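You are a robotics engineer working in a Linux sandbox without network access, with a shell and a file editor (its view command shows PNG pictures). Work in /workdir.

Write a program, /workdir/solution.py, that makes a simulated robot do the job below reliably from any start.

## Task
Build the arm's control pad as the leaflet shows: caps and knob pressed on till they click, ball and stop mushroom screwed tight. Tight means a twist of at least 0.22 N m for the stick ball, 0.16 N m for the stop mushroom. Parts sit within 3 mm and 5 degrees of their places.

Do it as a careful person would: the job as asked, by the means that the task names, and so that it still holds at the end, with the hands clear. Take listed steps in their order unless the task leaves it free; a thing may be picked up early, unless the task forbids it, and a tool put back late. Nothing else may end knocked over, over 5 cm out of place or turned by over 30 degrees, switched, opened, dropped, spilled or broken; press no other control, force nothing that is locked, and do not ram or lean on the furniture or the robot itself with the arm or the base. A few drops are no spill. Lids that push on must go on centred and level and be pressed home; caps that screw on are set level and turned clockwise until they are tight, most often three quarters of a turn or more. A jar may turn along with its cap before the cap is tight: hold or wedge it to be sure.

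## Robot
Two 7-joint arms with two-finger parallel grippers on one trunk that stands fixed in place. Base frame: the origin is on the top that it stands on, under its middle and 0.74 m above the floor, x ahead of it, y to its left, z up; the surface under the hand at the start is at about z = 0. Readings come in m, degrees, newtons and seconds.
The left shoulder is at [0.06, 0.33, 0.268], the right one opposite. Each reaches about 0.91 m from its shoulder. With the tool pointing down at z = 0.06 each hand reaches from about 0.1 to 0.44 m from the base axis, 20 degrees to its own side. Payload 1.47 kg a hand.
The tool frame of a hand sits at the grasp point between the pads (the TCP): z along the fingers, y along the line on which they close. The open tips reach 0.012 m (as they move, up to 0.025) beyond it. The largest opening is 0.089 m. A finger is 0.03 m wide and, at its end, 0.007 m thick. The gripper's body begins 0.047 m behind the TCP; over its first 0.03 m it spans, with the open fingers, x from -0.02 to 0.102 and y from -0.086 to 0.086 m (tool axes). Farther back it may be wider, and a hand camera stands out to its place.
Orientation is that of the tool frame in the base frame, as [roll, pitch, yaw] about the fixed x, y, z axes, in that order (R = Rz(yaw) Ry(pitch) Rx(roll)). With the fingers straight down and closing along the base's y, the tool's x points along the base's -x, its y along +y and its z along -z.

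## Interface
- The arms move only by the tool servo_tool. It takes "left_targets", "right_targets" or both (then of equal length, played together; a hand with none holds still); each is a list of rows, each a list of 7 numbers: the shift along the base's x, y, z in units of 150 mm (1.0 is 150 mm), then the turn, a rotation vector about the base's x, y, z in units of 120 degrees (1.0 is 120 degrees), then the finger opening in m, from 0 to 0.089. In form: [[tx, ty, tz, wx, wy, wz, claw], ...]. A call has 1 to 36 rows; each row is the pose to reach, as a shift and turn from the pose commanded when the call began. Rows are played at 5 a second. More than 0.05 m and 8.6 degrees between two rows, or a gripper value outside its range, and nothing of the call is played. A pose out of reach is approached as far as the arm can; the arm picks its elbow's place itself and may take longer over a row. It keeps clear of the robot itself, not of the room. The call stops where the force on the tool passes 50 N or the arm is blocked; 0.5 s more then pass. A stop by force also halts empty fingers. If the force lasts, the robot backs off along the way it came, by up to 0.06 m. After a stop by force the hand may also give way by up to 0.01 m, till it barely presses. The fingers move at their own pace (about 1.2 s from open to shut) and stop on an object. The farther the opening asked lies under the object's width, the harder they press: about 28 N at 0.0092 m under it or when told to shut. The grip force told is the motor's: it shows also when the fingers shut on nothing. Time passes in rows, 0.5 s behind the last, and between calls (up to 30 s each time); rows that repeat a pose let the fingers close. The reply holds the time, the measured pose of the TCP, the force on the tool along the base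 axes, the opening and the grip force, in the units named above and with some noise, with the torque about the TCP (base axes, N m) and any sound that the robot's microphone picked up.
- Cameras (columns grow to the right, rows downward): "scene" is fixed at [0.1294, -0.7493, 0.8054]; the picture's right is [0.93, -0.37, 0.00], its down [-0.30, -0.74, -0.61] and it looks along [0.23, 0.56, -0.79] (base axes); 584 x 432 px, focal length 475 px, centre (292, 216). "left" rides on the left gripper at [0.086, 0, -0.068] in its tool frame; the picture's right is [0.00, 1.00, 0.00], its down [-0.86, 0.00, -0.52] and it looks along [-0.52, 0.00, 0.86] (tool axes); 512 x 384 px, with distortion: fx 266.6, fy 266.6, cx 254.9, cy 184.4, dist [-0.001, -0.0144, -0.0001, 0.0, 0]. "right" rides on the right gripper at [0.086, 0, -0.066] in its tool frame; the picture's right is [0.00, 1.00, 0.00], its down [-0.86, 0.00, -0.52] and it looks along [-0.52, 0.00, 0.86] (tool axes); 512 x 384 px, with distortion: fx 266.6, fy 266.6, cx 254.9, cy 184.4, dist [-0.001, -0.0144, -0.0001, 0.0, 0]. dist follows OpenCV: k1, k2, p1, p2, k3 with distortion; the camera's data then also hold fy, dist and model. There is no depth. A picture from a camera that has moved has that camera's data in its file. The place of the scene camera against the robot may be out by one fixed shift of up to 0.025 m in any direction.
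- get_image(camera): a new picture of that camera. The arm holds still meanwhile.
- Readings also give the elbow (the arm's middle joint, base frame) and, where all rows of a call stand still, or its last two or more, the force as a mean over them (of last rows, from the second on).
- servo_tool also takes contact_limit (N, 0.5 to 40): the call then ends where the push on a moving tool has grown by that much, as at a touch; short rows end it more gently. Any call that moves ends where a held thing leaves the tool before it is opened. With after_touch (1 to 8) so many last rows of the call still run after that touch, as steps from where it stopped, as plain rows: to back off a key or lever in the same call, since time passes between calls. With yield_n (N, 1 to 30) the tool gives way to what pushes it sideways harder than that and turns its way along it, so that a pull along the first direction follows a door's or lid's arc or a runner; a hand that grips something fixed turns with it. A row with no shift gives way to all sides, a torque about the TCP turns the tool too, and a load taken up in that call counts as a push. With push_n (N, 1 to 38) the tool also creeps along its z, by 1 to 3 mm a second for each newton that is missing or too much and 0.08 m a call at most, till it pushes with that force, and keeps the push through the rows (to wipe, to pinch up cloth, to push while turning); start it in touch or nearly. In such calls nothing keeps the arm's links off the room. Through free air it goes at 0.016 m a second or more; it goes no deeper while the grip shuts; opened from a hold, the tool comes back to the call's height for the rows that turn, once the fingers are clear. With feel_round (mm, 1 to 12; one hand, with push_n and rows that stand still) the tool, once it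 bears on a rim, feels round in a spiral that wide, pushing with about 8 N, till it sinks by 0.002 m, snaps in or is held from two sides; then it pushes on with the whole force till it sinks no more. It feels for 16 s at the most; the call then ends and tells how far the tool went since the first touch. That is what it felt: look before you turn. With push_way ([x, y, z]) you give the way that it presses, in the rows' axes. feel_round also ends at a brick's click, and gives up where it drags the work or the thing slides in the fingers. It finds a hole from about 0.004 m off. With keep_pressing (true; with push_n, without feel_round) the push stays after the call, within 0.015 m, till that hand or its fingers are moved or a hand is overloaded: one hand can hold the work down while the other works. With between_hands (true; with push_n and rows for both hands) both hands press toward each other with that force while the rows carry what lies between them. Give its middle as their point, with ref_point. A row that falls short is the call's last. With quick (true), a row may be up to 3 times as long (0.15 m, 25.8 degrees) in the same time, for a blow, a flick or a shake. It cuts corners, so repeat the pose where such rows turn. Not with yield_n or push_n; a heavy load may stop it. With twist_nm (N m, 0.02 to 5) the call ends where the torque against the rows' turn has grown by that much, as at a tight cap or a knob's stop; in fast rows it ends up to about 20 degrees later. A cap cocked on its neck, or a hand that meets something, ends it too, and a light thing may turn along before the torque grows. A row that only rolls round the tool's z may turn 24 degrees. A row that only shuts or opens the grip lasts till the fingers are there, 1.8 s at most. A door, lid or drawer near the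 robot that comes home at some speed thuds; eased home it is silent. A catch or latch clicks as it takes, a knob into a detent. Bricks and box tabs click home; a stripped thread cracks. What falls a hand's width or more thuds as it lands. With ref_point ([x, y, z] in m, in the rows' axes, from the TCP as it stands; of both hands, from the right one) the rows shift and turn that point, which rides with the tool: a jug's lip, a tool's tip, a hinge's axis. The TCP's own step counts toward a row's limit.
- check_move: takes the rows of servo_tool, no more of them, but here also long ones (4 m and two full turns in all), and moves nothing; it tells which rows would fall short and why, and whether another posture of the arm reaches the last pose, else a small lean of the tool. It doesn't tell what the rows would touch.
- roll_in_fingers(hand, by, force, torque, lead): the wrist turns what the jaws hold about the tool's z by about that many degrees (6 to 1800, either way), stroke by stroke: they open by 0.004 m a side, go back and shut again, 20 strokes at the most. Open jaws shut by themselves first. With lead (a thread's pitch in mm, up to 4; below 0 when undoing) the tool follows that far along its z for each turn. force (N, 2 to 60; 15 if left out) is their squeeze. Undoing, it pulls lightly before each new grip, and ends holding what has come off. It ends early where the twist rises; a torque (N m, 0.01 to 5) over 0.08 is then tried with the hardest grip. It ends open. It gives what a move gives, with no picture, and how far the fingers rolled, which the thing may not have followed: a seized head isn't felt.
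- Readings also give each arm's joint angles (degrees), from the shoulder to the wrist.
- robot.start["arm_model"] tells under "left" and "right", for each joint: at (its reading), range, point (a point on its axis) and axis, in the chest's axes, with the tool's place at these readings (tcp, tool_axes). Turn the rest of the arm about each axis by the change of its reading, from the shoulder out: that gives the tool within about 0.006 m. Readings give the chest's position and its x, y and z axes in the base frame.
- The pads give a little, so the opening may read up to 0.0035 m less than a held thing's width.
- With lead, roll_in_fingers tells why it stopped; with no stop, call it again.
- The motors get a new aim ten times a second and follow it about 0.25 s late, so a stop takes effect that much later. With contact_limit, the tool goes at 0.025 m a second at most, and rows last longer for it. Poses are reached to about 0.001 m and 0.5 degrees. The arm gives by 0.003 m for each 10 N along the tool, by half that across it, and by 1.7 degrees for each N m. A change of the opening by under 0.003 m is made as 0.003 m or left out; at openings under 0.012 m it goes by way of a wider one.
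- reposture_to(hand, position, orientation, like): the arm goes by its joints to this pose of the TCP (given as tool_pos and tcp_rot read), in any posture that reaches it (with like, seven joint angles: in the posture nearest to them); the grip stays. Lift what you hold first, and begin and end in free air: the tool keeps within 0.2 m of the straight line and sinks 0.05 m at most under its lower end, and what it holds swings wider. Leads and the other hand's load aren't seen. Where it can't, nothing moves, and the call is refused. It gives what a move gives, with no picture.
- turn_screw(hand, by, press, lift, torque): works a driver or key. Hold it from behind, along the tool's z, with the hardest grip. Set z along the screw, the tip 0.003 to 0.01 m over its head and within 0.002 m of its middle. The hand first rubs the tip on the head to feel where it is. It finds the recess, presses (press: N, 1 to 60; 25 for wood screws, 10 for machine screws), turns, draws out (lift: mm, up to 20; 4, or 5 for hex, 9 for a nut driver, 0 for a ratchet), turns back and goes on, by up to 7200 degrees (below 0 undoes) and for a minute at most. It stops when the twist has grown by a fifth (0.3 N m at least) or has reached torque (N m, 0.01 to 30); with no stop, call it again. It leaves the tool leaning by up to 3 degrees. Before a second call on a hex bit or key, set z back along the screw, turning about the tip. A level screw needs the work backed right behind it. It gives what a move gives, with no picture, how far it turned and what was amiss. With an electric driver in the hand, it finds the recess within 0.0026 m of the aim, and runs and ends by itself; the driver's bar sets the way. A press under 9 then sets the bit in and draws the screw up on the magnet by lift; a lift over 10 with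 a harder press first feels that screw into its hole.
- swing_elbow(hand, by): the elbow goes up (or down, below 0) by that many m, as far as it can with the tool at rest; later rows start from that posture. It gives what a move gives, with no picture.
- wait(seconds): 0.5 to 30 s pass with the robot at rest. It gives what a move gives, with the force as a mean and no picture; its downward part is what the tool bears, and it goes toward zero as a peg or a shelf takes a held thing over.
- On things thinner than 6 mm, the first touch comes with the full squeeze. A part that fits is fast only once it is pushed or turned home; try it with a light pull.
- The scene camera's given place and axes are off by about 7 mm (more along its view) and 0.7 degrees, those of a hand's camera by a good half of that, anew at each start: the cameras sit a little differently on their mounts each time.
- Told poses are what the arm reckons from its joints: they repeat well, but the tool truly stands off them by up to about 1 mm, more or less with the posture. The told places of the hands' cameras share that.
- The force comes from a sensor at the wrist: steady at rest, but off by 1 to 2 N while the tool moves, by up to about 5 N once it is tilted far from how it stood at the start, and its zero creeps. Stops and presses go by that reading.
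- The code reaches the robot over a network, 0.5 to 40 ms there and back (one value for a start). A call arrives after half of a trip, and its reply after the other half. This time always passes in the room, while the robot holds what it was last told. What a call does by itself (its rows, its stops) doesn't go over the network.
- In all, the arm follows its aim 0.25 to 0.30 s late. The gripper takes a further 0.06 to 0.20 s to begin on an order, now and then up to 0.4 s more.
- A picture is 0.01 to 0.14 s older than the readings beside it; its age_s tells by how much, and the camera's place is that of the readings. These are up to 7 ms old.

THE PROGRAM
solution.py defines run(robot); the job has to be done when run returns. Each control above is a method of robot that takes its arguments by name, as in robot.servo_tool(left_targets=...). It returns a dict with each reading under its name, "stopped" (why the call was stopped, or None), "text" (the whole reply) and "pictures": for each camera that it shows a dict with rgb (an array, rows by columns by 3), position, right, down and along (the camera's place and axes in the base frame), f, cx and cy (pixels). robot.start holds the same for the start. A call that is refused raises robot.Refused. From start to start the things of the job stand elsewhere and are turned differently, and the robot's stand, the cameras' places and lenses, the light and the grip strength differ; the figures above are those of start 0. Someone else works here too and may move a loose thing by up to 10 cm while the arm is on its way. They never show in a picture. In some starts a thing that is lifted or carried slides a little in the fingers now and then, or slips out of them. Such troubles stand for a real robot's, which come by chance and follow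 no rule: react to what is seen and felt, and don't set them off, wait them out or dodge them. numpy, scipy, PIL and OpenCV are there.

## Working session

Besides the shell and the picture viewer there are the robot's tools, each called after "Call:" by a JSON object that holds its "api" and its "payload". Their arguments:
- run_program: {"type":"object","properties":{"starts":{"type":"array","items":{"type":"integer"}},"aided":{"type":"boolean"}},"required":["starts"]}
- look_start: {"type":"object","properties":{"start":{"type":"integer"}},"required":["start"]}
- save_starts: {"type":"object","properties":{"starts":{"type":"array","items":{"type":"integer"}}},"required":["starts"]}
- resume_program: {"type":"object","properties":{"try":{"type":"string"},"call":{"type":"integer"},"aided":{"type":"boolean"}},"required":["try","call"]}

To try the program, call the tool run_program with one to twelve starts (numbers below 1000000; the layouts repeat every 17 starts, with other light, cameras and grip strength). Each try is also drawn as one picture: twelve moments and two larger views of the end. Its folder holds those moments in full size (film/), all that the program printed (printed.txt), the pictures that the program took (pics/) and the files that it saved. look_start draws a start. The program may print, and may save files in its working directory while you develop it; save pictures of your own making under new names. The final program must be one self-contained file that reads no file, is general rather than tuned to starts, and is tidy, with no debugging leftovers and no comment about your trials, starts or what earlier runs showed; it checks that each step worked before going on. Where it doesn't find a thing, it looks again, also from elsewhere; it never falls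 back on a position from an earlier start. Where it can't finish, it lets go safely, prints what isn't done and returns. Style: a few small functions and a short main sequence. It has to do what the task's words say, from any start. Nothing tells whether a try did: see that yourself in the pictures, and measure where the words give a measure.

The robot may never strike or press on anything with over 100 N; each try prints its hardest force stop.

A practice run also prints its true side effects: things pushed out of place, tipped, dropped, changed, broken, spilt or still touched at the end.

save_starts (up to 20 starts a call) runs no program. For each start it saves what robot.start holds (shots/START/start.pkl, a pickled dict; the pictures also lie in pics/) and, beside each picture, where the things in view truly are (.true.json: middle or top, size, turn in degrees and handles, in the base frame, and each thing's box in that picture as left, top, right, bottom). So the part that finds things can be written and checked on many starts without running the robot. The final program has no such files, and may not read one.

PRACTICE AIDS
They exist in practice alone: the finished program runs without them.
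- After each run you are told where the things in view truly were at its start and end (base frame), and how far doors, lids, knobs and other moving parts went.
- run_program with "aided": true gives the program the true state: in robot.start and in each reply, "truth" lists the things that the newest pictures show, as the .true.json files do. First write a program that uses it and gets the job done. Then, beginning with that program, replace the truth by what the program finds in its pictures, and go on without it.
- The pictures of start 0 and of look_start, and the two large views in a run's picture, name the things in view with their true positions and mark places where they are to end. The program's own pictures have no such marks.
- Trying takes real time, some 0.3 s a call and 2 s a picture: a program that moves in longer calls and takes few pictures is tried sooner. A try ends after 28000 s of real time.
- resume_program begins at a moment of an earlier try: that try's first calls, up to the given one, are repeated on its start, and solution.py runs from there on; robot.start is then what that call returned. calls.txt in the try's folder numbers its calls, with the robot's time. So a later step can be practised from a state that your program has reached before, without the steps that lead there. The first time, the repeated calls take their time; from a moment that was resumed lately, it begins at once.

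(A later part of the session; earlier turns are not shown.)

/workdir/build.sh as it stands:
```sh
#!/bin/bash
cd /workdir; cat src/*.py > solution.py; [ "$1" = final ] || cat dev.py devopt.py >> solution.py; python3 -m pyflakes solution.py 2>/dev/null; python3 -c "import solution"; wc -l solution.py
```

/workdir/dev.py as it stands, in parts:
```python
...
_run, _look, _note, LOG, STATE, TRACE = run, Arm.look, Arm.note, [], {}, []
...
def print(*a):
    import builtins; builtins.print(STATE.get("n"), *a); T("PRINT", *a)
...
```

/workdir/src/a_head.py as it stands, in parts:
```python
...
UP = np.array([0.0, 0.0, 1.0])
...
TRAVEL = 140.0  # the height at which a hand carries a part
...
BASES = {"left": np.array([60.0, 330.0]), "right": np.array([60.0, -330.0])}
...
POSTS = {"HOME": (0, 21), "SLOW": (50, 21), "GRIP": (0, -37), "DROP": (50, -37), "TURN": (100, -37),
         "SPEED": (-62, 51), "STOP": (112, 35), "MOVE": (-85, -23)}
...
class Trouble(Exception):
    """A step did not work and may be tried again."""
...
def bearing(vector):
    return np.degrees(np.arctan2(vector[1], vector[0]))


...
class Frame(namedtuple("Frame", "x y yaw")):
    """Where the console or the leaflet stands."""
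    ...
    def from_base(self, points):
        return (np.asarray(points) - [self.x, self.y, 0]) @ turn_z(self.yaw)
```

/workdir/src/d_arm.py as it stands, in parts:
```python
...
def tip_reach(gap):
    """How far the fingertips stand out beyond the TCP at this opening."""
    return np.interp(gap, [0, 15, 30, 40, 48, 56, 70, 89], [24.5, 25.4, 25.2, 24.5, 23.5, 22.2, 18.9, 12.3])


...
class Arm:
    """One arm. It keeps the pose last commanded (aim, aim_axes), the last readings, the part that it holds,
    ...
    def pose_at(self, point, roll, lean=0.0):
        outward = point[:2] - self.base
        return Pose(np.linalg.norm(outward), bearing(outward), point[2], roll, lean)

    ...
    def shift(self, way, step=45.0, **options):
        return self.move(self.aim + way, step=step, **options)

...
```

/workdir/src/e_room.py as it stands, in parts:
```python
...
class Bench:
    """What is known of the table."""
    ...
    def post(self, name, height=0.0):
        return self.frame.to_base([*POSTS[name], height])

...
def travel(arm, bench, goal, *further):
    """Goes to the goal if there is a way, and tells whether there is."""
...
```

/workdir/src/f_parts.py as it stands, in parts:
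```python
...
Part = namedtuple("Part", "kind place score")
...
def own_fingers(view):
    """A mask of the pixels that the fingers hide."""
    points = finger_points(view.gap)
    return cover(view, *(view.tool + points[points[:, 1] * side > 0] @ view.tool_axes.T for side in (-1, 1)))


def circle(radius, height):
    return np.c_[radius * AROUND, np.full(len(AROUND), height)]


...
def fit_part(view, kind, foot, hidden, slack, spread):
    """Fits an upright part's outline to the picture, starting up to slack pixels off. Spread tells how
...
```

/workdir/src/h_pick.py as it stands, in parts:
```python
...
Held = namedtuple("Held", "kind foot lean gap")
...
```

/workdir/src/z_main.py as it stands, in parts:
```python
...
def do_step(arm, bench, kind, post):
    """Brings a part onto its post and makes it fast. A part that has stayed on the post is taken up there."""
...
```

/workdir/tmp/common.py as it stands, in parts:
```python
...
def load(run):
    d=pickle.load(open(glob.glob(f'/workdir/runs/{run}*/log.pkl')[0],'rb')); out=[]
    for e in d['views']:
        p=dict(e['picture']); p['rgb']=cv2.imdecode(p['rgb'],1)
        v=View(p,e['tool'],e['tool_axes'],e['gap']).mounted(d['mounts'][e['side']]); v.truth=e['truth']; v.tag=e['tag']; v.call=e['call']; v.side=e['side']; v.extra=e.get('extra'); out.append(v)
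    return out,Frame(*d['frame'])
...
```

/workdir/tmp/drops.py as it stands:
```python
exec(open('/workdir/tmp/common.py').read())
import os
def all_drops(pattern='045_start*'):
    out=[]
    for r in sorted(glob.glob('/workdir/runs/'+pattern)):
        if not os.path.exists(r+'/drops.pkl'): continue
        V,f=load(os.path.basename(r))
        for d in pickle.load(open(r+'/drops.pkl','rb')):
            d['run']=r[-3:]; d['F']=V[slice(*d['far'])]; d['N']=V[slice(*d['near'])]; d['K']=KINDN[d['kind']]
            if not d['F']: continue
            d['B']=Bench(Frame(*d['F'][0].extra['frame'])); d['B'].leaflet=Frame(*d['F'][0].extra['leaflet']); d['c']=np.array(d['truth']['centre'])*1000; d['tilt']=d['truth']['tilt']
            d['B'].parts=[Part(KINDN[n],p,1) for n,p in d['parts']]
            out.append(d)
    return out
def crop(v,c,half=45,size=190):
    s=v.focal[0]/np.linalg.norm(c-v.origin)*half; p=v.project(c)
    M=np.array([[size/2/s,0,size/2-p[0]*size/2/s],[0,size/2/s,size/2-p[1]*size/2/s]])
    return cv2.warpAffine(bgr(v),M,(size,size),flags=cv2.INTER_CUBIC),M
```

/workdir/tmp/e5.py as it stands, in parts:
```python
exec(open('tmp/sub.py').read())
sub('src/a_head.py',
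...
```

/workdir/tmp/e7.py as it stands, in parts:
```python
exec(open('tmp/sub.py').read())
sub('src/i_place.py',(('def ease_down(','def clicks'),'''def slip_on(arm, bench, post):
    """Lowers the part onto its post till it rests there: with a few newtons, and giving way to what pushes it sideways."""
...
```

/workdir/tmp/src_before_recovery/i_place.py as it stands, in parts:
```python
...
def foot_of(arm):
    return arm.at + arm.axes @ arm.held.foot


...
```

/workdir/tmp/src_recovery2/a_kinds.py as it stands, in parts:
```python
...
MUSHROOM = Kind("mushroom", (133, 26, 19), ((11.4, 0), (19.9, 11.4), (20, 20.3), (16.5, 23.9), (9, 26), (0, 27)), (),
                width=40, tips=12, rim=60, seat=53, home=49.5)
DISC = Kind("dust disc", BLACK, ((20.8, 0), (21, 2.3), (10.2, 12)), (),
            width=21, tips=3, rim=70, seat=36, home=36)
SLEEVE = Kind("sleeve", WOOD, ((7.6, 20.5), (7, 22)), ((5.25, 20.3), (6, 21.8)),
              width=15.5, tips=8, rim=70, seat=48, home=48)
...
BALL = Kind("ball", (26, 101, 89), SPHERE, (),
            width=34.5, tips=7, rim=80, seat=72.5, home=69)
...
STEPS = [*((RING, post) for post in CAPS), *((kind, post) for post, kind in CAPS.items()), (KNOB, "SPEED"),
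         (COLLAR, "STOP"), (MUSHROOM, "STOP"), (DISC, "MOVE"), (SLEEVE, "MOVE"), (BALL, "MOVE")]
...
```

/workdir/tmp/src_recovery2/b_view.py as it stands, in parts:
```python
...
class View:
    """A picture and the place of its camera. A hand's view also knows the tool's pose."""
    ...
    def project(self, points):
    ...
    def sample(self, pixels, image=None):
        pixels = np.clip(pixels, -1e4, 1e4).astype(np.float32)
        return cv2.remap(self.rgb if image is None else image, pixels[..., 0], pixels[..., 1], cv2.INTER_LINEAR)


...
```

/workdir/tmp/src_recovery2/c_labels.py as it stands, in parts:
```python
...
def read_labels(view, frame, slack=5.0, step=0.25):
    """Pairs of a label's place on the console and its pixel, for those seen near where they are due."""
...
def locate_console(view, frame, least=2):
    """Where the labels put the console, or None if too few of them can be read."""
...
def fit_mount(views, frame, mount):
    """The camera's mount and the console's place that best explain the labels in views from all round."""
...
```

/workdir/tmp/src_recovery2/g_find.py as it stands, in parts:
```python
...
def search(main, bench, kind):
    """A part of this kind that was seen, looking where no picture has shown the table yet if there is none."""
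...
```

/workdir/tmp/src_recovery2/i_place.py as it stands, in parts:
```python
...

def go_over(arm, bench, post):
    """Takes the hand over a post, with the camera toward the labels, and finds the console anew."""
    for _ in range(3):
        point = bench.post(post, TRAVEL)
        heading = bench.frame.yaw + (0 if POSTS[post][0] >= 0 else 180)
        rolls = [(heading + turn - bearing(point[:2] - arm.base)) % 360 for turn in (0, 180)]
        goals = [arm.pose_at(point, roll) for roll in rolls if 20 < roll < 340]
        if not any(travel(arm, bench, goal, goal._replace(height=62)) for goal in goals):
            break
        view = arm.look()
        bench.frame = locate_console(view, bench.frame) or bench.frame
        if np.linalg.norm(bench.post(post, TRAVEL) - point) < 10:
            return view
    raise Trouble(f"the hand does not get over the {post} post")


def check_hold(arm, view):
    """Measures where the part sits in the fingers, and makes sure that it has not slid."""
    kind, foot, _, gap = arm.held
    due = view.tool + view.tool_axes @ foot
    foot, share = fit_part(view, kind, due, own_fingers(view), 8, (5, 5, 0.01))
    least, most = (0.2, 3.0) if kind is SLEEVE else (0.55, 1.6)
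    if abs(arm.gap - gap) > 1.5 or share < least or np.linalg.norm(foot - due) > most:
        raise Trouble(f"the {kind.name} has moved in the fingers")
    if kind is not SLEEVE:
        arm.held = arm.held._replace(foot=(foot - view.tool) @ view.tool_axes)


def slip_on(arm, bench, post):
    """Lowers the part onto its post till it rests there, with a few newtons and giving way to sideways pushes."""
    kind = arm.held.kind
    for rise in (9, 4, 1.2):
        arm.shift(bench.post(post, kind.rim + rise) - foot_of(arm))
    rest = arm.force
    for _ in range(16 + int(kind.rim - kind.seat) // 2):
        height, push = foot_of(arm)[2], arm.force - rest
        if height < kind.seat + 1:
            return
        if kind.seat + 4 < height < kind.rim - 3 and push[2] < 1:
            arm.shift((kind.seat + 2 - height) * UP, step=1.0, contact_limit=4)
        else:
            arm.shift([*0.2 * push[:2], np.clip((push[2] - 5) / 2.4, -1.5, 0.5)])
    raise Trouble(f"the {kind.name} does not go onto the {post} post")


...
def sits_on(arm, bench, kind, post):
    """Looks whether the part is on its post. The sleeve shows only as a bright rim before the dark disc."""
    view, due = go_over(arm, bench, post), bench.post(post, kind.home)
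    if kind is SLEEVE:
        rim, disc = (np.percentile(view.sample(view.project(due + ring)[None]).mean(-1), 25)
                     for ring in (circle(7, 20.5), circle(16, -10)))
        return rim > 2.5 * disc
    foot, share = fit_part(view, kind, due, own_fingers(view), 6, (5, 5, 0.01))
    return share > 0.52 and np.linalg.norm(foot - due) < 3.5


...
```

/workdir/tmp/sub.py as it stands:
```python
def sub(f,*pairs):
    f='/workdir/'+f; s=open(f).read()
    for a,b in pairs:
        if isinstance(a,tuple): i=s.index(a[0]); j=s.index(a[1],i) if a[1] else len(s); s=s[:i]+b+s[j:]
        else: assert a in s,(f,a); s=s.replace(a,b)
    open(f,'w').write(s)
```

```bash
cd /workdir; export OMP_NUM_THREADS=1; cat tmp/common.py | head -30; cat > tmp/t86.py <<'E'
exec(open('/workdir/tmp/drops.py').read())
from collections import defaultdict,Counter
res=defaultdict(Counter); fits=defaultdict(list)
for r in sorted(glob.glob('runs/05[012]*/log.pkl')+glob.glob('runs/04[6789]*/log.pkl')):
    V,f=load(r.split('/')[1])
    for v in V:
        if 'go_over' not in v.tag or not v.extra['step']: continue
        st=v.extra['step']; fr=Frame(*v.extra['frame'])
        if st[0]=='ring': continue
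        L=read_labels(v,fr); key=(st, 'sits' if 'sits' in v.tag else 'held')
        res[key][len(L)]+=1
        if len(L)<2:
            B=Bench(fr); n=[i for i,(k,p) in enumerate(STEPS) if (k.name,p)==tuple(st)][0]; out=[]
            for k,p in STEPS[5:n]:
                due=B.post(p,k.home); foot,sh=fit_part(v,k,due,own_fingers(v),6,(5,5,.01))
                if sh>.52: out.append((p,k.name[:4],round(float(np.linalg.norm(foot-due)),1)))
            fits[key].append((r[5:17],out))
for k in res: print(k,sorted(res[k].items()))
for k in fits:
    print(k)
    for x in fits[k][:14]: print('   ',*x)
pickle.dump(dict(fits),open('tmp/t86.pkl','wb'))
E
(timeout 500 python3 tmp/t86.py > tmp/t86.out 2>&1 &)
```

```text
import pickle,json,time,glob,sys
exec(''.join(open(f).read() for f in sorted(glob.glob('/workdir/src/*.py'))))
np.set_printoptions(suppress=True,precision=2,linewidth=190)
def load(run):
    d=pickle.load(open(glob.glob(f'/workdir/runs/{run}*/log.pkl')[0],'rb')); out=[]
    for e in d['views']:
        p=dict(e['picture']); p['rgb']=cv2.imdecode(p['rgb'],1)
        v=View(p,e['tool'],e['tool_axes'],e['gap']).mounted(d['mounts'][e['side']]); v.truth=e['truth']; v.tag=e['tag']; v.call=e['call']; v.side=e['side']; v.extra=e.get('extra'); out.append(v)
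    return out,Frame(*d['frame'])
def bgr(v): return v.rgb.astype(np.uint8)[...,::-1].copy()
def sheet(ims,cols,out='/workdir/tmp/a.png',scale=1):
    ims=[cv2.resize(i,None,fx=scale,fy=scale,interpolation=cv2.INTER_AREA if scale<1 else cv2.INTER_CUBIC) for i in ims]
    while len(ims)%cols: ims.append(ims[0]*0)
    cv2.imwrite(out,np.vstack([np.hstack(ims[i:i+cols]) for i in range(0,len(ims),cols)]))
RUNS=['025_start0','027_start5','027_start16','029_start2','029_start3','029_start4','029_start6','029_start7','029_start12']
def truths(V):
    T={}
    for v in V:
        for t in v.truth or []:
            if t['size'][0]<0.06: T[tuple(t['centre'])]=t['name'].split()[1]
    return [(n,np.array(c)*1000) for c,n in T.items()]
def top_colour(v,f):
    px=v.project(f.to_base(grid(HALF-10,5.0)+[0,0,TOP])); c=v.sample(px)[v.inside(px)&(px[...,1]<230)]
    return np.median(c,0) if len(c)>300 else None
def mkbench(V,f):
    b=Bench(f); W=[v for v in V if 'calib' in v.tag]
    b.leaflet=Frame(*V[-1].extra['leaflet']) if V[-1].extra and 'leaflet' in V[-1].extra else find_leaflet(W,f) if W else Frame(*f.to_base([0,200,0])[:2],f.yaw)
    return b
KINDN={k.name:k for k in KINDS}
def cases(what):
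```

Call:
{"api": "resume_program", "payload": {"try": "054_start6022", "call": 399, "aided": true}}

```text
start 6022: the program ran to its end; ended at 603 s after 33 calls; force stops 0; side effects: none; picture: runs/055_start6022/film.png
truly, at the start (base frame, m): pad console middle [0.352, -0.212, 0.04], turned -97.0 degrees; button ring middle [0.187, -0.252, 0.006], turned -13.0 degrees; button ring middle [0.161, 0.135, 0.006], turned 166.0 degrees; button ring middle [0.349, 0.156, 0.006], turned 14.0 degrees; button ring middle [0.118, -0.082, 0.006], turned 53.0 degrees; button ring middle [0.35, -0.006, 0.006], turned 31.0 degrees; dust disc middle [0.221, -0.001, 0.006], turned 85.0 degrees; stick sleeve middle [0.273, -0.408, 0.011], turned 8.0 degrees; stop collar middle [0.252, -0.546, 0.006], turned 17.0 degrees; button cap middle [0.184, -0.152, 0.01], turned 74.0 degrees; button cap middle [0.553, -0.478, 0.01], turned 68.0 degrees; button cap middle [0.497, -0.132, 0.01], turned -82.0 degrees; button cap middle [0.484, -0.184, 0.01], turned 157.0 degrees; button cap middle [0.508, 0.005, 0.01], turned 59.0 degrees; stick ball middle [0.49, -0.464, 0.016], turned 87.0 degrees; stop mushroom middle [0.431, -0.455, 0.014], turned 90.0 degrees
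truly, at the end (base frame, m): pad console middle [0.348, -0.213, 0.04], turned -99.0 degrees; button ring middle [0.312, -0.207, 0.042], turned 41.0 degrees; button ring middle [0.297, -0.307, 0.042], turned 172.0 degrees; button ring middle [0.305, -0.257, 0.042], turned 100.0 degrees; button ring middle [0.362, -0.265, 0.042], turned 48.0 degrees; button ring middle [0.369, -0.216, 0.042], turned 63.0 degrees; dust disc middle [0.221, -0.001, 0.006], turned 85.0 degrees; stick sleeve middle [0.273, -0.408, 0.011], turned 8.0 degrees; stop collar middle [0.366, -0.33, 0.042], turned 145.0 degrees; button cap middle [0.312, -0.208, 0.055], turned 99.0 degrees; button cap middle [0.305, -0.257, 0.055], turned -65.0 degrees; button cap middle [0.297, -0.307, 0.055], turned -26.0 degrees; button cap middle [0.37, -0.217, 0.055], turned -161.0 degrees; button cap middle [0.362, -0.266, 0.055], turned 103.0 degrees; stick ball middle [0.49, -0.464, 0.016], turned 87.0 degrees; stop mushroom middle [0.351, -0.452, 0.014], turned 82.0 degrees
out the tool's z of: [300.0, -100.0]
16 583 r _run F [113.   35.3  58.5] f [-0.3 -1.7 10.5] tz 0.0 g 38.5 tilt 0.2  right joints allow a turn about the tool's z of: [300.0, -100.0]
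17 584 r _run F [113.   35.4  58.5] f [-3.3 -2.  12.9] tz 0.03 g 38.5 tilt 0.2  right joints allow a turn about the tool's z of: [300.0, -100.0]
18 584 r _run F [113.   35.4  58.5] f [-3.2 -2.1 12.9] tz 0.02 g 38.5 tilt 0.2  right joints allow a turn about the tool's z of: [300.0, -100.0]
19 585 r _run F [112.9  35.3  58.5] f [-3.1 -0.9 10.4] tz 0.03 g 38.5 tilt 0.2  right joints allow a turn about the tool's z of: [300.0, -100.0]
20 586 r _run F [113.   35.4  58.5] f [-3.2 -2.2 12.8] tz 0.03 g 38.5 tilt 0.2  right joints allow a turn about the tool's z of: [300.0, -100.0]
21 587 r _run F [112.9  35.4  58.5] f [-3.3 -2.  12.7] tz 0.03 g 38.5 tilt 0.2  right joints allow a turn about the tool's z of: [300.0, -100.0]
22 588 r _run F [112.9  35.4  58.5] f [-3.3 -2.  12.8] tz 0.03 g 38.5 tilt 0.2  right joints allow a turn about the tool's z of: [300.0, -100.0]
23 589 r _run F [113.   35.3  58.5] f [-0.3 -1.7 10.6] tz 0.0 g 38.5 tilt 0.2  right joints allow a turn about the tool's z of: [300.0, -100.0]
PRINT the mushroom does not go onto the STOP post
24 LOOK 1 _run
25 590 r _run/recover/lift F [113.2  33.   98.5] f [-0.7 -0.2 -0.4] tz 0.02 g 38.5 tilt 0.1  right joints allow a turn about the tool's z of: [310.0, -140.0]
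26 593 r recover/set_down/approach F [240.4  30.4 103.8] f [ 0.   0.5 -0.4] tz 0.01 g 38.5 tilt 0.1  
      J [-23. -23.   0. 155.   0.  48.  -0.] off [ 0.73 -0.51  0.3 ]
27 LOOK 2 recover/set_down/looks_bare
28 599 r _run/recover/set_down F [239.6  28.8   7.9] f [ 0.1  0.7 -0.3] tz 0.02 g 38.5 tilt 0.1 contact=5  right joints allow a turn about the tool's z of: [180.0, -180.0]
29 600 r _run/recover/set_down F [239.7  28.9   6.6] f [-0.1  0.7 -0.2] tz 0.02 g 38.5 tilt 0.1 contact=2.5 row 4 (): touch by as much as was asked; the commanded pose now lies o right joints allow a turn about the tool's z of: [180.0, -180.0]
30 602 r set_down/let_go/grip T [239.8  29.3  43.1] f [ 0.1  0.7 -0.3] tz 0.02 g 55.6 tilt 0.1  right joints allow a turn about the tool's z of: [180.0, -180.0]
31 603 r recover/set_down/lift T [239.5  29.1 139.8] f [ 0.   0.6 -0.4] tz 0.02 g 55.6 tilt 0.1  right joints allow a turn about the tool's z of: [220.0, -220.0]
32 LOOK 3 _run
32 {'get_image': [4.0, 24.0], 'servo_tool': [27.0, 66.0], 'reposture_to': [1.0, 4.0]} cpu 18 pictures 4 real 110 sim 0
```

```bash
cd /workdir; cut -c1-150 runs/055_start6022/printed.txt | head -34; cat tmp/t86.out | cut -c1-200
```

```text
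None 371 [ 354.03 -211.64  -97.55]
None 383 [ 352.78 -211.01  -97.48]
None 406 [ 352.92 -211.03  -97.51]
None 417 None
None 431 None
None 442 None
None mount [ -5.4  -35.55 -93.82  -0.03  -0.65   0.18] at [112.03  34.43 140.3 ]
23 the mushroom does not go onto the STOP post
PRINT 371 [ 354.03 -211.64  -97.55]
PRINT 383 [ 352.78 -211.01  -97.48]
PRINT 406 [ 352.92 -211.03  -97.51]
PRINT 417 None
PRINT 431 None
PRINT 442 None
PRINT mount [ -5.4  -35.55 -93.82  -0.03  -0.65   0.18] at [112.03  34.43 140.3 ]
1 LOOK 0 _run
   FIT _run/check_hold mushroom shift(tool) [-0.47  0.11  0.  ] in tool [-0.47  0.11 36.5 ] share 0.89
2 570 r _run F [112.8  34.9  69.2] f [-0.6 -0.3 -0.4] tz 0.02 g 38.5 tilt 0.1  right joints allow a turn about the tool's z of: [300.0, -100.0]
3 570 r _run F [111.4  35.8  64.6] f [-1.7 -1.1  2. ] tz 0.02 g 38.5 tilt 0.1  right joints allow a turn about the tool's z of: [300.0, -100.0]
4 571 r _run F [112.3  36.   63.9] f [-2.9 -1.7  7.1] tz 0.01 g 38.5 tilt 0.3  right joints allow a turn about the tool's z of: [300.0, -100.0]
5 572 r _run F [112.6  35.6  59.4] f [-3.5  2.2  0.3] tz 0.03 g 38.5 tilt 0.3  right joints allow a turn about the tool's z of: [300.0, -100.0]
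6 573 r _run F [113.   35.4  58.5] f [-5.2 -0.4  2.8] tz 0.03 g 38.5 tilt 0.1  right joints allow a turn about the tool's z of: [300.0, -100.0]
7 574 r _run F [113.   35.4  58.5] f [-2.3 -6.   9.2] tz 0.0 g 38.5 tilt 0.1  right joints allow a turn about the tool's z of: [300.0, -100.0]
8 575 r _run F [113.   35.4  58.5] f [-4.5 -4.3 10.3] tz 0.04 g 38.5 tilt 0.1  right joints allow a turn about the tool's z of: [300.0, -100.0]
9 576 r _run F [113.   35.4  58.5] f [-3.8 -2.   9.1] tz 0.02 g 38.5 tilt 0.1  right joints allow a turn about the tool's z of: [300.0, -100.0]
10 577 r _run F [113.   35.4  58.5] f [-1.3 -5.2 14.3] tz 0.0 g 38.5 tilt 0.1  right joints allow a turn about the tool's z of: [300.0, -100.0]
11 578 r _run F [113.   35.4  58.5] f [-3.9 -3.2 11.6] tz 0.04 g 38.5 tilt 0.1  right joints allow a turn about the tool's z of: [300.0, -100.0]
12 579 r _run F [113.   35.3  58.5] f [-3.2 -0.9 10.4] tz 0.02 g 38.5 tilt 0.2  right joints allow a turn about the tool's z of: [300.0, -100.0]
13 580 r _run F [113.   35.3  58.5] f [-3.1 -2.1 12.8] tz 0.03 g 38.5 tilt 0.2  right joints allow a turn about the tool's z of: [300.0, -100.0]
14 581 r _run F [113.   35.3  58.5] f [-3.3 -2.  12.8] tz 0.03 g 38.5 tilt 0.2  right joints allow a turn about the tool's z of: [300.0, -100.0]
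15 582 r _run F [113.   35.3  58.5] f [-3.4 -2.  12.8] tz 0.03 g 38.5 tilt 0.2  right joints allow a turn about the tool's z of: [300.0, -100.0]
16 583 r _run F [113.   35.3  58.5] f [-0.3 -1.7 10.5] tz 0.0 g 38.5 tilt 0.2  right joints allow a turn about the tool's z of: [300.0, -100.0]
17 584 r _run F [113.   35.4  58.5] f [-3.3 -2.  12.9] tz 0.03 g 38.5 tilt 0.2  right joints allow a turn about the tool's z of: [300.0, -100.0]
18 584 r _run F [113.   35.4  58.5] f [-3.2 -2.1 12.9] tz 0.02 g 38.5 tilt 0.2  right joints allow a turn about the tool's z of: [300.0, -100.0]
(('white cap', 'HOME'), 'held') [(2, 1), (3, 3), (4, 19), (5, 1)]
(('white cap', 'HOME'), 'sits') [(3, 3), (4, 8), (5, 17)]
(('purple cap', 'SLOW'), 'sits') [(2, 2), (3, 13), (4, 14)]
(('purple cap', 'SLOW'), 'held') [(2, 1), (3, 12), (4, 8), (5, 1)]
(('green cap', 'GRIP'), 'held') [(3, 21)]
(('green cap', 'GRIP'), 'sits') [(2, 1), (3, 5), (4, 3), (5, 3), (6, 15)]
(('amber cap', 'DROP'), 'held') [(4, 21)]
(('amber cap', 'DROP'), 'sits') [(4, 8), (5, 17)]
(('blue cap', 'TURN'), 'sits') [(3, 20)]
(('blue cap', 'TURN'), 'held') [(3, 18)]
(('knob', 'SPEED'), 'held') [(1, 1), (2, 13), (3, 6)]
(('knob', 'SPEED'), 'sits') [(1, 3), (2, 19), (3, 6)]
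(('collar', 'STOP'), 'held') [(1, 20)]
(('collar', 'STOP'), 'sits') [(1, 25)]
(('mushroom', 'STOP'), 'held') [(1, 19)]
(('mushroom', 'STOP'), 'sits') [(1, 30)]
(('dust disc', 'MOVE'), 'held') [(2, 19)]
(('dust disc', 'MOVE'), 'sits') [(2, 27)]
(('sleeve', 'MOVE'), 'sits') [(1, 1), (2, 24)]
(('sleeve', 'MOVE'), 'held') [(2, 17)]
(('ball', 'MOVE'), 'sits') [(1, 1), (2, 18)]
(('ball', 'MOVE'), 'held') [(2, 13)]
(('collar', 'STOP'), 'held')
    049_start802 [('SLOW', 'purp', 0.7), ('DROP', 'ambe', 0.5), ('TURN', 'blue', 0.4)]
    049_start803 [('SLOW', 'purp', 0.7), ('DROP', 'ambe', 0.7), ('TURN', 'blue', 0.7)]
    049_start805 [('SLOW', 'purp', 0.4), ('DROP', 'ambe', 0.1), ('TURN', 'blue', 0.2)]
    049_start806 [('SLOW', 'purp', 0.9), ('DROP', 'ambe', 1.0), ('TURN', 'blue', 1.0)]
    050_start801 [('SLOW', 'purp', 0.4), ('DROP', 'ambe', 0.6), ('TURN', 'blue', 0.7)]
    050_start804 [('SLOW', 'purp', 1.0), ('DROP', 'ambe', 1.1), ('TURN', 'blue', 1.3)]
    050_start809 [('SLOW', 'purp', 2.0), ('DROP', 'ambe', 1.9), ('TURN', 'blue', 1.8)]
    050_start809 [('SLOW', 'purp', 1.9), ('DROP', 'ambe', 1.8), ('TURN', 'blue', 1.7)]
    050_start810 [('SLOW', 'purp', 0.5), ('DROP', 'ambe', 0.7), ('TURN', 'blue', 0.9)]
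    051_start809 [('SLOW', 'purp', 1.1), ('DROP', 'ambe', 1.1), ('TURN', 'blue', 1.0)]
    051_start809 [('SLOW', 'purp', 1.3), ('DROP', 'ambe', 1.3), ('TURN', 'blue', 1.2)]
    051_start812 [('SLOW', 'purp', 1.1), ('DROP', 'ambe', 1.0), ('TURN', 'blue', 1.0)]
    051_start813 [('SLOW', 'purp', 1.0), ('DROP', 'ambe', 0.8), ('TURN', 'blue', 0.8)]
    051_start814 [('SLOW', 'purp', 1.2), ('DROP', 'ambe', 1.3), ('TURN', 'blue', 1.3)]
(('collar', 'STOP'), 'sits')
    049_start802 [('SLOW', 'purp', 0.5), ('DROP', 'ambe', 0.4), ('TURN', 'blue', 0.4)]
    049_start803 [('SLOW', 'purp', 0.7), ('DROP', 'ambe', 0.6), ('TURN', 'blue', 0.5)]
    049_start805 [('SLOW', 'purp', 0.3), ('DROP', 'ambe', 0.3), ('TURN', 'blue', 0.2)]
    049_start805 [('SLOW', 'purp', 0.4), ('DROP', 'ambe', 0.1), ('TURN', 'blue', 0.1)]
    049_start806 [('SLOW', 'purp', 0.9), ('DROP', 'ambe', 1.1), ('TURN', 'blue', 1.1)]
    050_start801 [('SLOW', 'purp', 0.6), ('DROP', 'ambe', 0.9), ('TURN', 'blue', 1.0)]
    050_start804 [('SLOW', 'purp', 1.0), ('DROP', 'ambe', 1.1), ('TURN', 'blue', 1.2)]
    050_start809 [('SLOW', 'purp', 2.0), ('DROP', 'ambe', 1.9), ('TURN', 'blue', 1.9)]
    050_start809 [('SLOW', 'purp', 2.0), ('DROP', 'ambe', 1.8), ('TURN', 'blue', 1.7)]
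    050_start810 [('SLOW', 'purp', 0.7), ('DROP', 'ambe', 0.7), ('TURN', 'blue', 0.8)]
    050_start810 [('SLOW', 'purp', 0.5), ('DROP', 'ambe', 0.7), ('TURN', 'blue', 0.8)]
    051_start809 [('SLOW', 'purp', 1.3), ('DROP', 'ambe', 1.4), ('TURN', 'blue', 1.2)]
    051_start809 [('SLOW', 'purp', 1.2), ('DROP', 'ambe', 1.2), ('TURN', 'blue', 1.1)]
    051_start812 [('SLOW', 'purp', 1.3), ('DROP', 'ambe', 1.2), ('TURN', 'blue', 1.3)]
(('mushroom', 'STOP'), 'held')
    049_start802 [('SLOW', 'purp', 0.7), ('DROP', 'ambe', 0.5), ('TURN', 'blue', 0.4), ('STOP', 'coll', 0.2)]
    049_start803 [('SLOW', 'purp', 0.9), ('DROP', 'ambe', 0.9), ('TURN', 'blue', 0.8), ('STOP', 'coll', 0.7)]
    049_start805 [('SLOW', 'purp', 0.4), ('DROP', 'ambe', 0.3), ('TURN', 'blue', 0.2), ('STOP', 'coll', 0.3)]
    049_start806 [('SLOW', 'purp', 1.1), ('DROP', 'ambe', 1.2), ('TURN', 'blue', 1.3), ('STOP', 'coll', 1.0)]
    050_start801 [('SLOW', 'purp', 0.5), ('DROP', 'ambe', 0.6), ('TURN', 'blue', 0.7), ('STOP', 'coll', 0.3)]
    050_start804 [('SLOW', 'purp', 0.9), ('DROP', 'ambe', 1.0), ('TURN', 'blue', 1.1), ('STOP', 'coll', 1.4)]
    050_start809 [('SLOW', 'purp', 2.1), ('DROP', 'ambe', 1.9), ('TURN', 'blue', 1.8), ('STOP', 'coll', 1.9)]
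    050_start810 [('SLOW', 'purp', 0.4), ('DROP', 'ambe', 0.7), ('TURN', 'blue', 0.8), ('STOP', 'coll', 0.7)]
    051_start809 [('SLOW', 'purp', 1.1), ('DROP', 'ambe', 1.0), ('TURN', 'blue', 0.9), ('STOP', 'coll', 0.7)]
    051_start812 [('SLOW', 'purp', 0.8), ('DROP', 'ambe', 0.6), ('TURN', 'blue', 0.8), ('STOP', 'coll', 0.2)]
    051_start813 [('SLOW', 'purp', 1.1), ('DROP', 'ambe', 1.0), ('TURN', 'blue', 1.0), ('STOP', 'coll', 1.1)]
    051_start814 [('SLOW', 'purp', 1.4), ('DROP', 'ambe', 1.5), ('TURN', 'blue', 1.5), ('STOP', 'coll', 1.0)]
    051_start814 [('SLOW', 'purp', 1.4), ('DROP', 'ambe', 1.4), ('TURN', 'blue', 1.5), ('STOP', 'coll', 0.9)]
    051_start815 [('SLOW', 'purp', 1.0), ('DROP', 'ambe', 1.0), ('TURN', 'blue', 1.0), ('STOP', 'coll', 1.4)]
(('mushroom', 'STOP'), 'sits')
    049_start802 [('SLOW', 'purp', 0.6), ('DROP', 'ambe', 0.4), ('TURN', 'blue', 0.5)]
    049_start803 [('SLOW', 'purp', 0.7), ('DROP', 'ambe', 0.6), ('TURN', 'blue', 0.5)]
    049_start803 [('SLOW', 'purp', 0.6), ('DROP', 'ambe', 0.5), ('TURN', 'blue', 0.4)]
    049_start805 [('SLOW', 'purp', 0.5), ('DROP', 'ambe', 0.3), ('TURN', 'blue', 0.3), ('STOP', 'coll', 0.4)]
    049_start805 [('SLOW', 'purp', 0.4), ('DROP', 'ambe', 0.3), ('TURN', 'blue', 0.2), ('STOP', 'coll', 0.4)]
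    049_start805 [('SLOW', 'purp', 0.8), ('DROP', 'ambe', 0.5), ('TURN', 'blue', 0.6)]
    049_start806 [('SLOW', 'purp', 0.8), ('DROP', 'ambe', 0.8), ('TURN', 'blue', 0.9)]
    049_start806 [('SLOW', 'purp', 0.9), ('DROP', 'ambe', 1.0), ('TURN', 'blue', 1.0)]
    050_start801 [('SLOW', 'purp', 0.4), ('DROP', 'ambe', 0.5), ('TURN', 'blue', 0.5)]
    050_start804 [('SLOW', 'purp', 0.8), ('DROP', 'ambe', 0.9), ('TURN', 'blue', 1.1)]
    050_start809 [('SLOW', 'purp', 2.2), ('DROP', 'ambe', 2.0), ('TURN', 'blue', 2.0), ('STOP', 'coll', 2.0)]
    050_start809 [('SLOW', 'purp', 2.3), ('DROP', 'ambe', 2.0), ('TURN', 'blue', 1.9)]
    050_start810 [('SLOW', 'purp', 0.6), ('DROP', 'ambe', 0.7), ('TURN', 'blue', 0.8)]
    051_start809 [('SLOW', 'purp', 1.2), ('DROP', 'ambe', 1.3), ('TURN', 'blue', 1.1), ('STOP', 'coll', 0.9)]
(('knob', 'SPEED'), 'sits')
    049_start806 [('HOME', 'whit', 0.7), ('GRIP', 'gree', 0.8)]
    052_start814 [('HOME', 'whit', 0.4), ('GRIP', 'gree', 0.6)]
    052_start822 [('HOME', 'whit', 0.4), ('GRIP', 'gree', 0.4)]
(('sleeve', 'MOVE'), 'sits')
    050_start809 [('HOME', 'whit', 0.7), ('SPEED', 'knob', 0.5), ('MOVE', 'dust', 0.9)]
(('knob', 'SPEED'), 'held')
    052_start822 [('HOME', 'whit', 0.1), ('GRIP', 'gree', 0.2)]
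(('ball', 'MOVE'), 'sits')
    052_start822 [('HOME', 'whit', 0.4), ('SPEED', 'knob', 0.3), ('MOVE', 'dust', 0.6)]
```

```bash
cd /workdir; export OMP_NUM_THREADS=1; cat > tmp/t87.py <<'E'
import glob,re,numpy as np
from collections import defaultdict
np.set_printoptions(suppress=True,precision=1,linewidth=190)
R=defaultdict(list)
for f in sorted(glob.glob('runs/0[345]*/trace.txt')):
    L=open(f).read().split('\n')
    for i,l in enumerate(L):
        if 'FIT' in l and 'check_hold' in l:
            kind=l.split('check_hold')[1].split('shift')[0].strip()
            rows=[]
            for m in L[i+1:i+40]:
                x=re.search(r' F \[([^\]]*)\] f \[([^\]]*)\]',m)
                if not x or 'PRINT' in m or 'fasten' in m or 'press' in m: end=m; break
                rows.append(np.array((x[1]+' '+x[2]).split(),float))
            if len(rows)>=4 and abs(rows[0][2]-rows[1][2]-5)<2.5:
                R[kind.split()[-1]].append((f[5:17],np.array(rows),'does not go' in end))
for k,v in R.items():
    d1=np.array([r[1,3:]-r[0,3:] for _,r,_ in v]); d2=np.array([r[2,3:]-r[0,3:] for _,r,_ in v])
    print(k,len(v),'fail',sum(x[2] for x in v),'|d| at 4: p50/p95/max',np.percentile(np.linalg.norm(d1,axis=1),[50,95,100]),'at 1.2:',np.percentile(np.linalg.norm(d2,axis=1),[50,95,100]),'z',np.percentile(d2[:,2],[0,50,95,100]))
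    for (n,r,bad),d in zip(v,d2):
        if np.linalg.norm(d)>1.5 or bad: print('    ',n,'FAIL' if bad else 'ok',d,'heights',r[:3,2],r[-1,2],'n',len(r),'drift',r[-1,:2]-r[2,:2])
E
python3 tmp/t87.py
```

```text
ring 409 fail 0 |d| at 4: p50/p95/max [0.3 0.6 1. ] at 1.2: [0.3 0.6 0.7] z [-0.6  0.   0.4  0.6]
cap 349 fail 2 |d| at 4: p50/p95/max [0.3 0.6 1. ] at 1.2: [0.3 0.6 1.2] z [-0.7  0.   0.4  1.1]
     039_start245 FAIL [0.  0.3 0.1] heights [61.3 56.  53.5] 48.6 n 17 drift [-1.7 -0.8]
     045_start608 FAIL [ 0.2 -0.4  0.2] heights [61.3 55.6 53.7] 49.1 n 21 drift [0.3 0.1]
knob 67 fail 0 |d| at 4: p50/p95/max [0.3 0.6 0.8] at 1.2: [0.3 0.7 0.8] z [-0.6  0.1  0.4  0.7]
collar 66 fail 0 |d| at 4: p50/p95/max [0.2 0.6 0.9] at 1.2: [0.3 0.6 0.8] z [-0.5  0.   0.4  0.4]
mushroom 59 fail 1 |d| at 4: p50/p95/max [0.3 0.7 2.8] at 1.2: [0.2 0.7 8. ] z [-0.3  0.   0.3  7.5]
     055_start602 FAIL [-2.3 -1.4  7.5] heights [69.2 64.6 63.9] 58.5 n 22 drift [ 0.7 -0.7]
disc 64 fail 1 |d| at 4: p50/p95/max [0.3 0.7 0.8] at 1.2: [0.3 0.6 0.8] z [-0.7  0.   0.3  0.5]
     036_start6/t FAIL [ 0.2 -0.2 -0.3] heights [78.9 74.  70.9] 44.4 n 23 drift [0.3 0. ]
sleeve 58 fail 0 |d| at 4: p50/p95/max [0.3 0.6 0.8] at 1.2: [0.3 0.7 0.9] z [-0.3  0.   0.4  0.7]
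ball 56 fail 2 |d| at 4: p50/p95/max [0.3 0.6 0.9] at 1.2: [0.3 0.7 1. ] z [-0.5  0.1  0.4  0.5]
     033_start105 FAIL [0.1 0.2 0.3] heights [88.7 84.3 80.8] 80.0 n 17 drift [0.  0.4]
     039_start251 FAIL [0.1 0.1 0.1] heights [89.  83.9 81.7] 77.7 n 18 drift [ 1.6 -1. ]
```

```bash
cd /workdir; export OMP_NUM_THREADS=1; cp src/i_place.py tmp/i_place_054.py; python3 - <<'E'
exec(open('tmp/sub.py').read())
s=open('src/i_place.py').read()
old=s[s.index('def go_over'):s.index('def check_hold')]
sub('src/i_place.py',(old,'''def view_over(arm, bench, post):
    """A view from over a post, with the camera toward the labels."""
    point = bench.post(post, TRAVEL)
    heading = bench.frame.yaw + (0 if POSTS[post][0] >= 0 else 180)
    rolls = [(heading + turn - bearing(point[:2] - arm.base)) % 360 for turn in (0, 180)]
    goals = [arm.pose_at(point, roll) for roll in rolls if 20 < roll < 340]
    if not any(travel(arm, bench, goal, goal._replace(height=62)) for goal in goals):
        raise Trouble(f"the hand does not get over the {post} post")
    return arm.look()


def shows_on(view, bench, kind, post, slack):
    """Whether the view shows a part on a post, and no further than the slack from its place."""
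    due = bench.post(post, kind.home)
    foot, share = fit_part(view, kind, due, own_fingers(view), 6, (5, 5, 0.01))
    return share > 0.52 and np.linalg.norm(foot - due) < slack


def relocate(arm, bench):
    """Where the console stands, as seen from over posts that leave several of its labels in sight."""
    for post in ("TURN", "GRIP", "MOVE"):
        if frame := locate_console(view_over(arm, bench, post), bench.frame):
            return frame
    raise Trouble("the console's labels cannot be read")


def go_over(arm, bench, post):
    """Takes the hand over a post and finds the console anew. Where too few labels show, the fitted parts
    have to prove that it has stayed in place, or else the labels are read from elsewhere."""
    for look in range(4):
        point, view = bench.post(post), view_over(arm, bench, post)
        frame = locate_console(view, bench.frame)
        if not frame and look == 0 and sum(shows_on(view, bench, *step, 1.5) for step in bench.done) < 2:
            bench.frame = relocate(arm, bench)
            continue
        bench.frame = frame or bench.frame
        if np.linalg.norm(bench.post(post) - point) < 10:
            return view
    raise Trouble("the console does not stay where it was found")


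'''),
('''    kind = arm.held.kind
    for rise in (9, 4, 1.2):
        arm.shift(bench.post(post, kind.rim + rise) - foot_of(arm))
    rest = arm.force
''','''    kind, in_air = arm.held.kind, []
    for rise in (9, 4, 1.2):
        arm.shift(bench.post(post, kind.rim + rise) - foot_of(arm))
        in_air.append(arm.force)
        if np.linalg.norm(arm.force - in_air[0]) > 2.2:
            raise Trouble(f"the {kind.name} touches too high over the {post} post")
    rest = arm.force
'''),
('''    view, due = go_over(arm, bench, post), bench.post(post, kind.home)
    if kind is SLEEVE:
        rim, disc = (np.percentile(view.sample(view.project(due + ring)[None]).mean(-1), 25)
                     for ring in (circle(7, 20.5), circle(16, -10)))
        return rim > 2.5 * disc
    foot, share = fit_part(view, kind, due, own_fingers(view), 6, (5, 5, 0.01))
    return share > 0.52 and np.linalg.norm(foot - due) < 3.5
''','''    view, due = go_over(arm, bench, post), bench.post(post, kind.home)
    if kind is SLEEVE:
        rim, disc = (np.percentile(view.sample(view.project(due + ring)[None]).mean(-1), 25)
                     for ring in (circle(7, 20.5), circle(16, -10)))
        return rim > 2.5 * disc
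    return shows_on(view, bench, kind, post, 3.5)
'''))
E
cat > devopt.py <<'E'
import glob as _glob, json as _json
def old_slip(arm, bench, post):
    kind = arm.held.kind
    for rise in (9, 4, 1.2):
        arm.shift(bench.post(post, kind.rim + rise) - foot_of(arm))
    rest = arm.force
    for _ in range(4):
        height, push = foot_of(arm)[2], arm.force - rest
        arm.shift([*0.2 * push[:2], np.clip((push[2] - 5) / 2.4, -1.5, 0.5)])
def _run(robot):
    arms = [Arm(robot, side) for side in BASES]; arms[0].other, arms[1].other = arms[::-1]; arm = arms[1]
    def old(n):
        f = f"/workdir/runs/054_start6022/pics/{n:03d}_right"; j = _json.load(open(f + ".json")); j["rgb"] = cv2.imread(f + ".png")[..., ::-1].copy()
        v = View(j); v.tool = v.origin - v.told_axes @ nominal; return v
    nominal = arm.mount[:3].copy()
    frame, arm.mount = fit_mount([old(n) for n in (10, 12, 14, 16, 19, 21, 23, 25)], Frame(352, -212, -97), arm.mount)
    bench = STATE["bench"] = Bench(Frame(352.92, -211.03, -97.51)); bench.done = STEPS[:12]
    bench.parts = [Part(BALL, np.array([490., -464]), .9), Part(SLEEVE, np.array([273., -408]), .9), Part(DISC, np.array([221., -1]), .9)]
    arm.opening = 25; arm.held = Held(MUSHROOM, (12 + tip_reach(40)) * UP, 0, arm.gap)
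    check_hold(arm, arm.look())
    try: (old_slip if OLD else slip_on)(arm, bench, "STOP")
    except Trouble as e: print(e)
    do_step(arm, bench, MUSHROOM, "STOP"); print("done", np.round(bench.frame, 1))
OLD = True
E
./build.sh; sed -n '/^def go_over/,/^def clicks/p' src/i_place.py
```

```text
1778 solution.py
def go_over(arm, bench, post):
    """Takes the hand over a post and finds the console anew. Where too few labels show, the fitted parts
    have to prove that it has stayed in place, or else the labels are read from elsewhere."""
    for look in range(4):
        point, view = bench.post(post), view_over(arm, bench, post)
        frame = locate_console(view, bench.frame)
        if not frame and look == 0 and sum(shows_on(view, bench, *step, 1.5) for step in bench.done) < 2:
            bench.frame = relocate(arm, bench)
            continue
        bench.frame = frame or bench.frame
        if np.linalg.norm(bench.post(post) - point) < 10:
            return view
    raise Trouble("the console does not stay where it was found")


def check_hold(arm, view):
    """Measures where the part sits in the fingers, and makes sure that it has not slid."""
    kind, foot, _, gap = arm.held
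    due = view.tool + view.tool_axes @ foot
    foot, share = fit_part(view, kind, due, own_fingers(view), 8, (5, 5, 0.01))
    least, most = (0.2, 3.0) if kind is SLEEVE else (0.55, 1.6)
    if abs(arm.gap - gap) > 1.5 or share < least or np.linalg.norm(foot - due) > most:
        raise Trouble(f"the {kind.name} has moved in the fingers")
    if kind is not SLEEVE:
        arm.held = arm.held._replace(foot=(foot - view.tool) @ view.tool_axes)


def slip_on(arm, bench, post):
    """Lowers the part onto its post till it rests there, with a few newtons and giving way to sideways pushes."""
    kind, in_air = arm.held.kind, []
    for rise in (9, 4, 1.2):
        arm.shift(bench.post(post, kind.rim + rise) - foot_of(arm))
        in_air.append(arm.force)
        if np.linalg.norm(arm.force - in_air[0]) > 2.2:
            raise Trouble(f"the {kind.name} touches too high over the {post} post")
    rest = arm.force
    for _ in range(16 + int(kind.rim - kind.seat) // 2):
        height, push = foot_of(arm)[2], arm.force - rest
        if height < kind.seat + 1:
            return
        if kind.seat + 4 < height < kind.rim - 3 and push[2] < 1:
            arm.shift((kind.seat + 2 - height) * UP, step=1.0, contact_limit=4)
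        else:
            arm.shift([*0.2 * push[:2], np.clip((push[2] - 5) / 2.4, -1.5, 0.5)])
    raise Trouble(f"the {kind.name} does not go onto the {post} post")


def clicks(arm, force):
```

Call:
{"api": "resume_program", "payload": {"try": "054_start6022", "call": 399, "aided": false}}

```text
start 6022: the program ran to its end; ended at 726 s after 60 calls; force stops 0; side effects: none; picture: runs/056_start6022/film.png
truly, at the start (base frame, m): pad console middle [0.352, -0.212, 0.04], turned -97.0 degrees; button ring middle [0.187, -0.252, 0.006], turned -13.0 degrees; button ring middle [0.161, 0.135, 0.006], turned 166.0 degrees; button ring middle [0.349, 0.156, 0.006], turned 14.0 degrees; button ring middle [0.118, -0.082, 0.006], turned 53.0 degrees; button ring middle [0.35, -0.006, 0.006], turned 31.0 degrees; dust disc middle [0.221, -0.001, 0.006], turned 85.0 degrees; stick sleeve middle [0.273, -0.408, 0.011], turned 8.0 degrees; stop collar middle [0.252, -0.546, 0.006], turned 17.0 degrees; button cap middle [0.184, -0.152, 0.01], turned 74.0 degrees; button cap middle [0.553, -0.478, 0.01], turned 68.0 degrees; button cap middle [0.497, -0.132, 0.01], turned -82.0 degrees; button cap middle [0.484, -0.184, 0.01], turned 157.0 degrees; button cap middle [0.508, 0.005, 0.01], turned 59.0 degrees; stick ball middle [0.49, -0.464, 0.016], turned 87.0 degrees; stop mushroom middle [0.431, -0.455, 0.014], turned 90.0 degrees
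truly, at the end (base frame, m): pad console middle [0.352, -0.212, 0.04], turned -97.0 degrees; button ring middle [0.316, -0.207, 0.042], turned 43.0 degrees; button ring middle [0.303, -0.306, 0.042], turned 170.0 degrees; button ring middle [0.309, -0.256, 0.042], turned 102.0 degrees; button ring middle [0.368, -0.264, 0.042], turned 48.0 degrees; button ring middle [0.373, -0.215, 0.042], turned 65.0 degrees; dust disc middle [0.221, -0.001, 0.006], turned 85.0 degrees; stick sleeve middle [0.273, -0.408, 0.011], turned 8.0 degrees; stop collar middle [0.373, -0.327, 0.042], turned 148.0 degrees; button cap middle [0.316, -0.207, 0.055], turned 101.0 degrees; button cap middle [0.309, -0.257, 0.055], turned -63.0 degrees; button cap middle [0.303, -0.306, 0.055], turned -25.0 degrees; button cap middle [0.373, -0.214, 0.055], turned -160.0 degrees; button cap middle [0.367, -0.264, 0.055], turned 104.0 degrees; stick ball middle [0.49, -0.464, 0.016], turned 87.0 degrees; stop mushroom middle [0.373, -0.327, 0.063], turned -101.0 degrees
59 done [ 352.9 -211.   -97.5]
59 {'get_image': [14.0, 20.0], 'servo_tool': [31.0, 72.0], 'reposture_to': [13.0, 45.0], 'roll_in_fingers': [1.0, 124.0]} cpu 26 pictures 14 real 286 sim 0
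```

```bash
cd /workdir; export OMP_NUM_THREADS=1; cut -c1-120 runs/056_start6022/trace.txt | head -10; python3 - <<'E'
s=open('devopt.py').read()
s=s[:s.index("    check_hold(arm, arm.look())")]+'''    true = bench.frame
    for d in ((6, 1, 2), (2, 0, 0), (-70, 60, 12), (20, -95, -20)):
        bench.frame = Frame(*np.add(true, d)); n = STATE.get("n", 0)
        try: view = go_over(arm, bench, "STOP")
        except Trouble as e: print(e); continue
        print(d, "->", np.round(np.subtract(bench.frame, true), 1), "calls", STATE["n"] - n, "hand", bench.frame.from_base(arm.at).round(1),
              [sum(shows_on(view, bench, *step, slack) for step in bench.done) for slack in (0.5, 1, 1.5)])
    bench.frame = true
    check_hold(arm, go_over(arm, bench, "STOP"))
    try: slip_on(arm, bench, "STOP"); print("slipped on")
    except Trouble as e: print(e)
'''
open('devopt.py','w').write(s)
E
./build.sh
```

```text
1 LOOK 0 _run
   FIT _run/check_hold mushroom shift(tool) [-0.02  0.13  0.  ] in tool [-0.02  0.13 36.5 ] share 0.89
2 558 r _run/old_slip F [111.8  34.7  68.4] f [-0.5 -0.3 -0.4] tz 0.02 g 38.7 tilt 0.1  right joints allow a turn about 
3 558 r _run/old_slip F [112.6  35.7  64.5] f [-0.5 -0.3 -0.2] tz 0.03 g 38.7 tilt 0.1  right joints allow a turn about 
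4 559 r _run/old_slip F [111.8  34.7  61.3] f [-0.6 -0.2 -0.2] tz 0.02 g 38.7 tilt 0.0  right joints allow a turn about 
5 560 r _run/old_slip F [111.8  34.6  60.2] f [-0.5 -0.2 -0.4] tz 0.02 g 38.7 tilt 0.0  right joints allow a turn about 
6 561 r _run/old_slip F [111.9  35.3  58.8] f [-1.1  0.7  1.1] tz 0.02 g 38.7 tilt 0.2  right joints allow a turn about 
7 562 r _run/old_slip F [112.1  35.4  56.8] f [-1.9  1.   0.3] tz 0.02 g 38.7 tilt 0.1  right joints allow a turn about 
8 563 r _run/old_slip F [112.4  35.3  55.1] f [-1.4  0.3 -0.2] tz 0.03 g 38.7 tilt 0.1  right joints allow a turn about 
==== STEP mushroom STOP [ 352.92 -211.03  -97.51]
1784 solution.py
```

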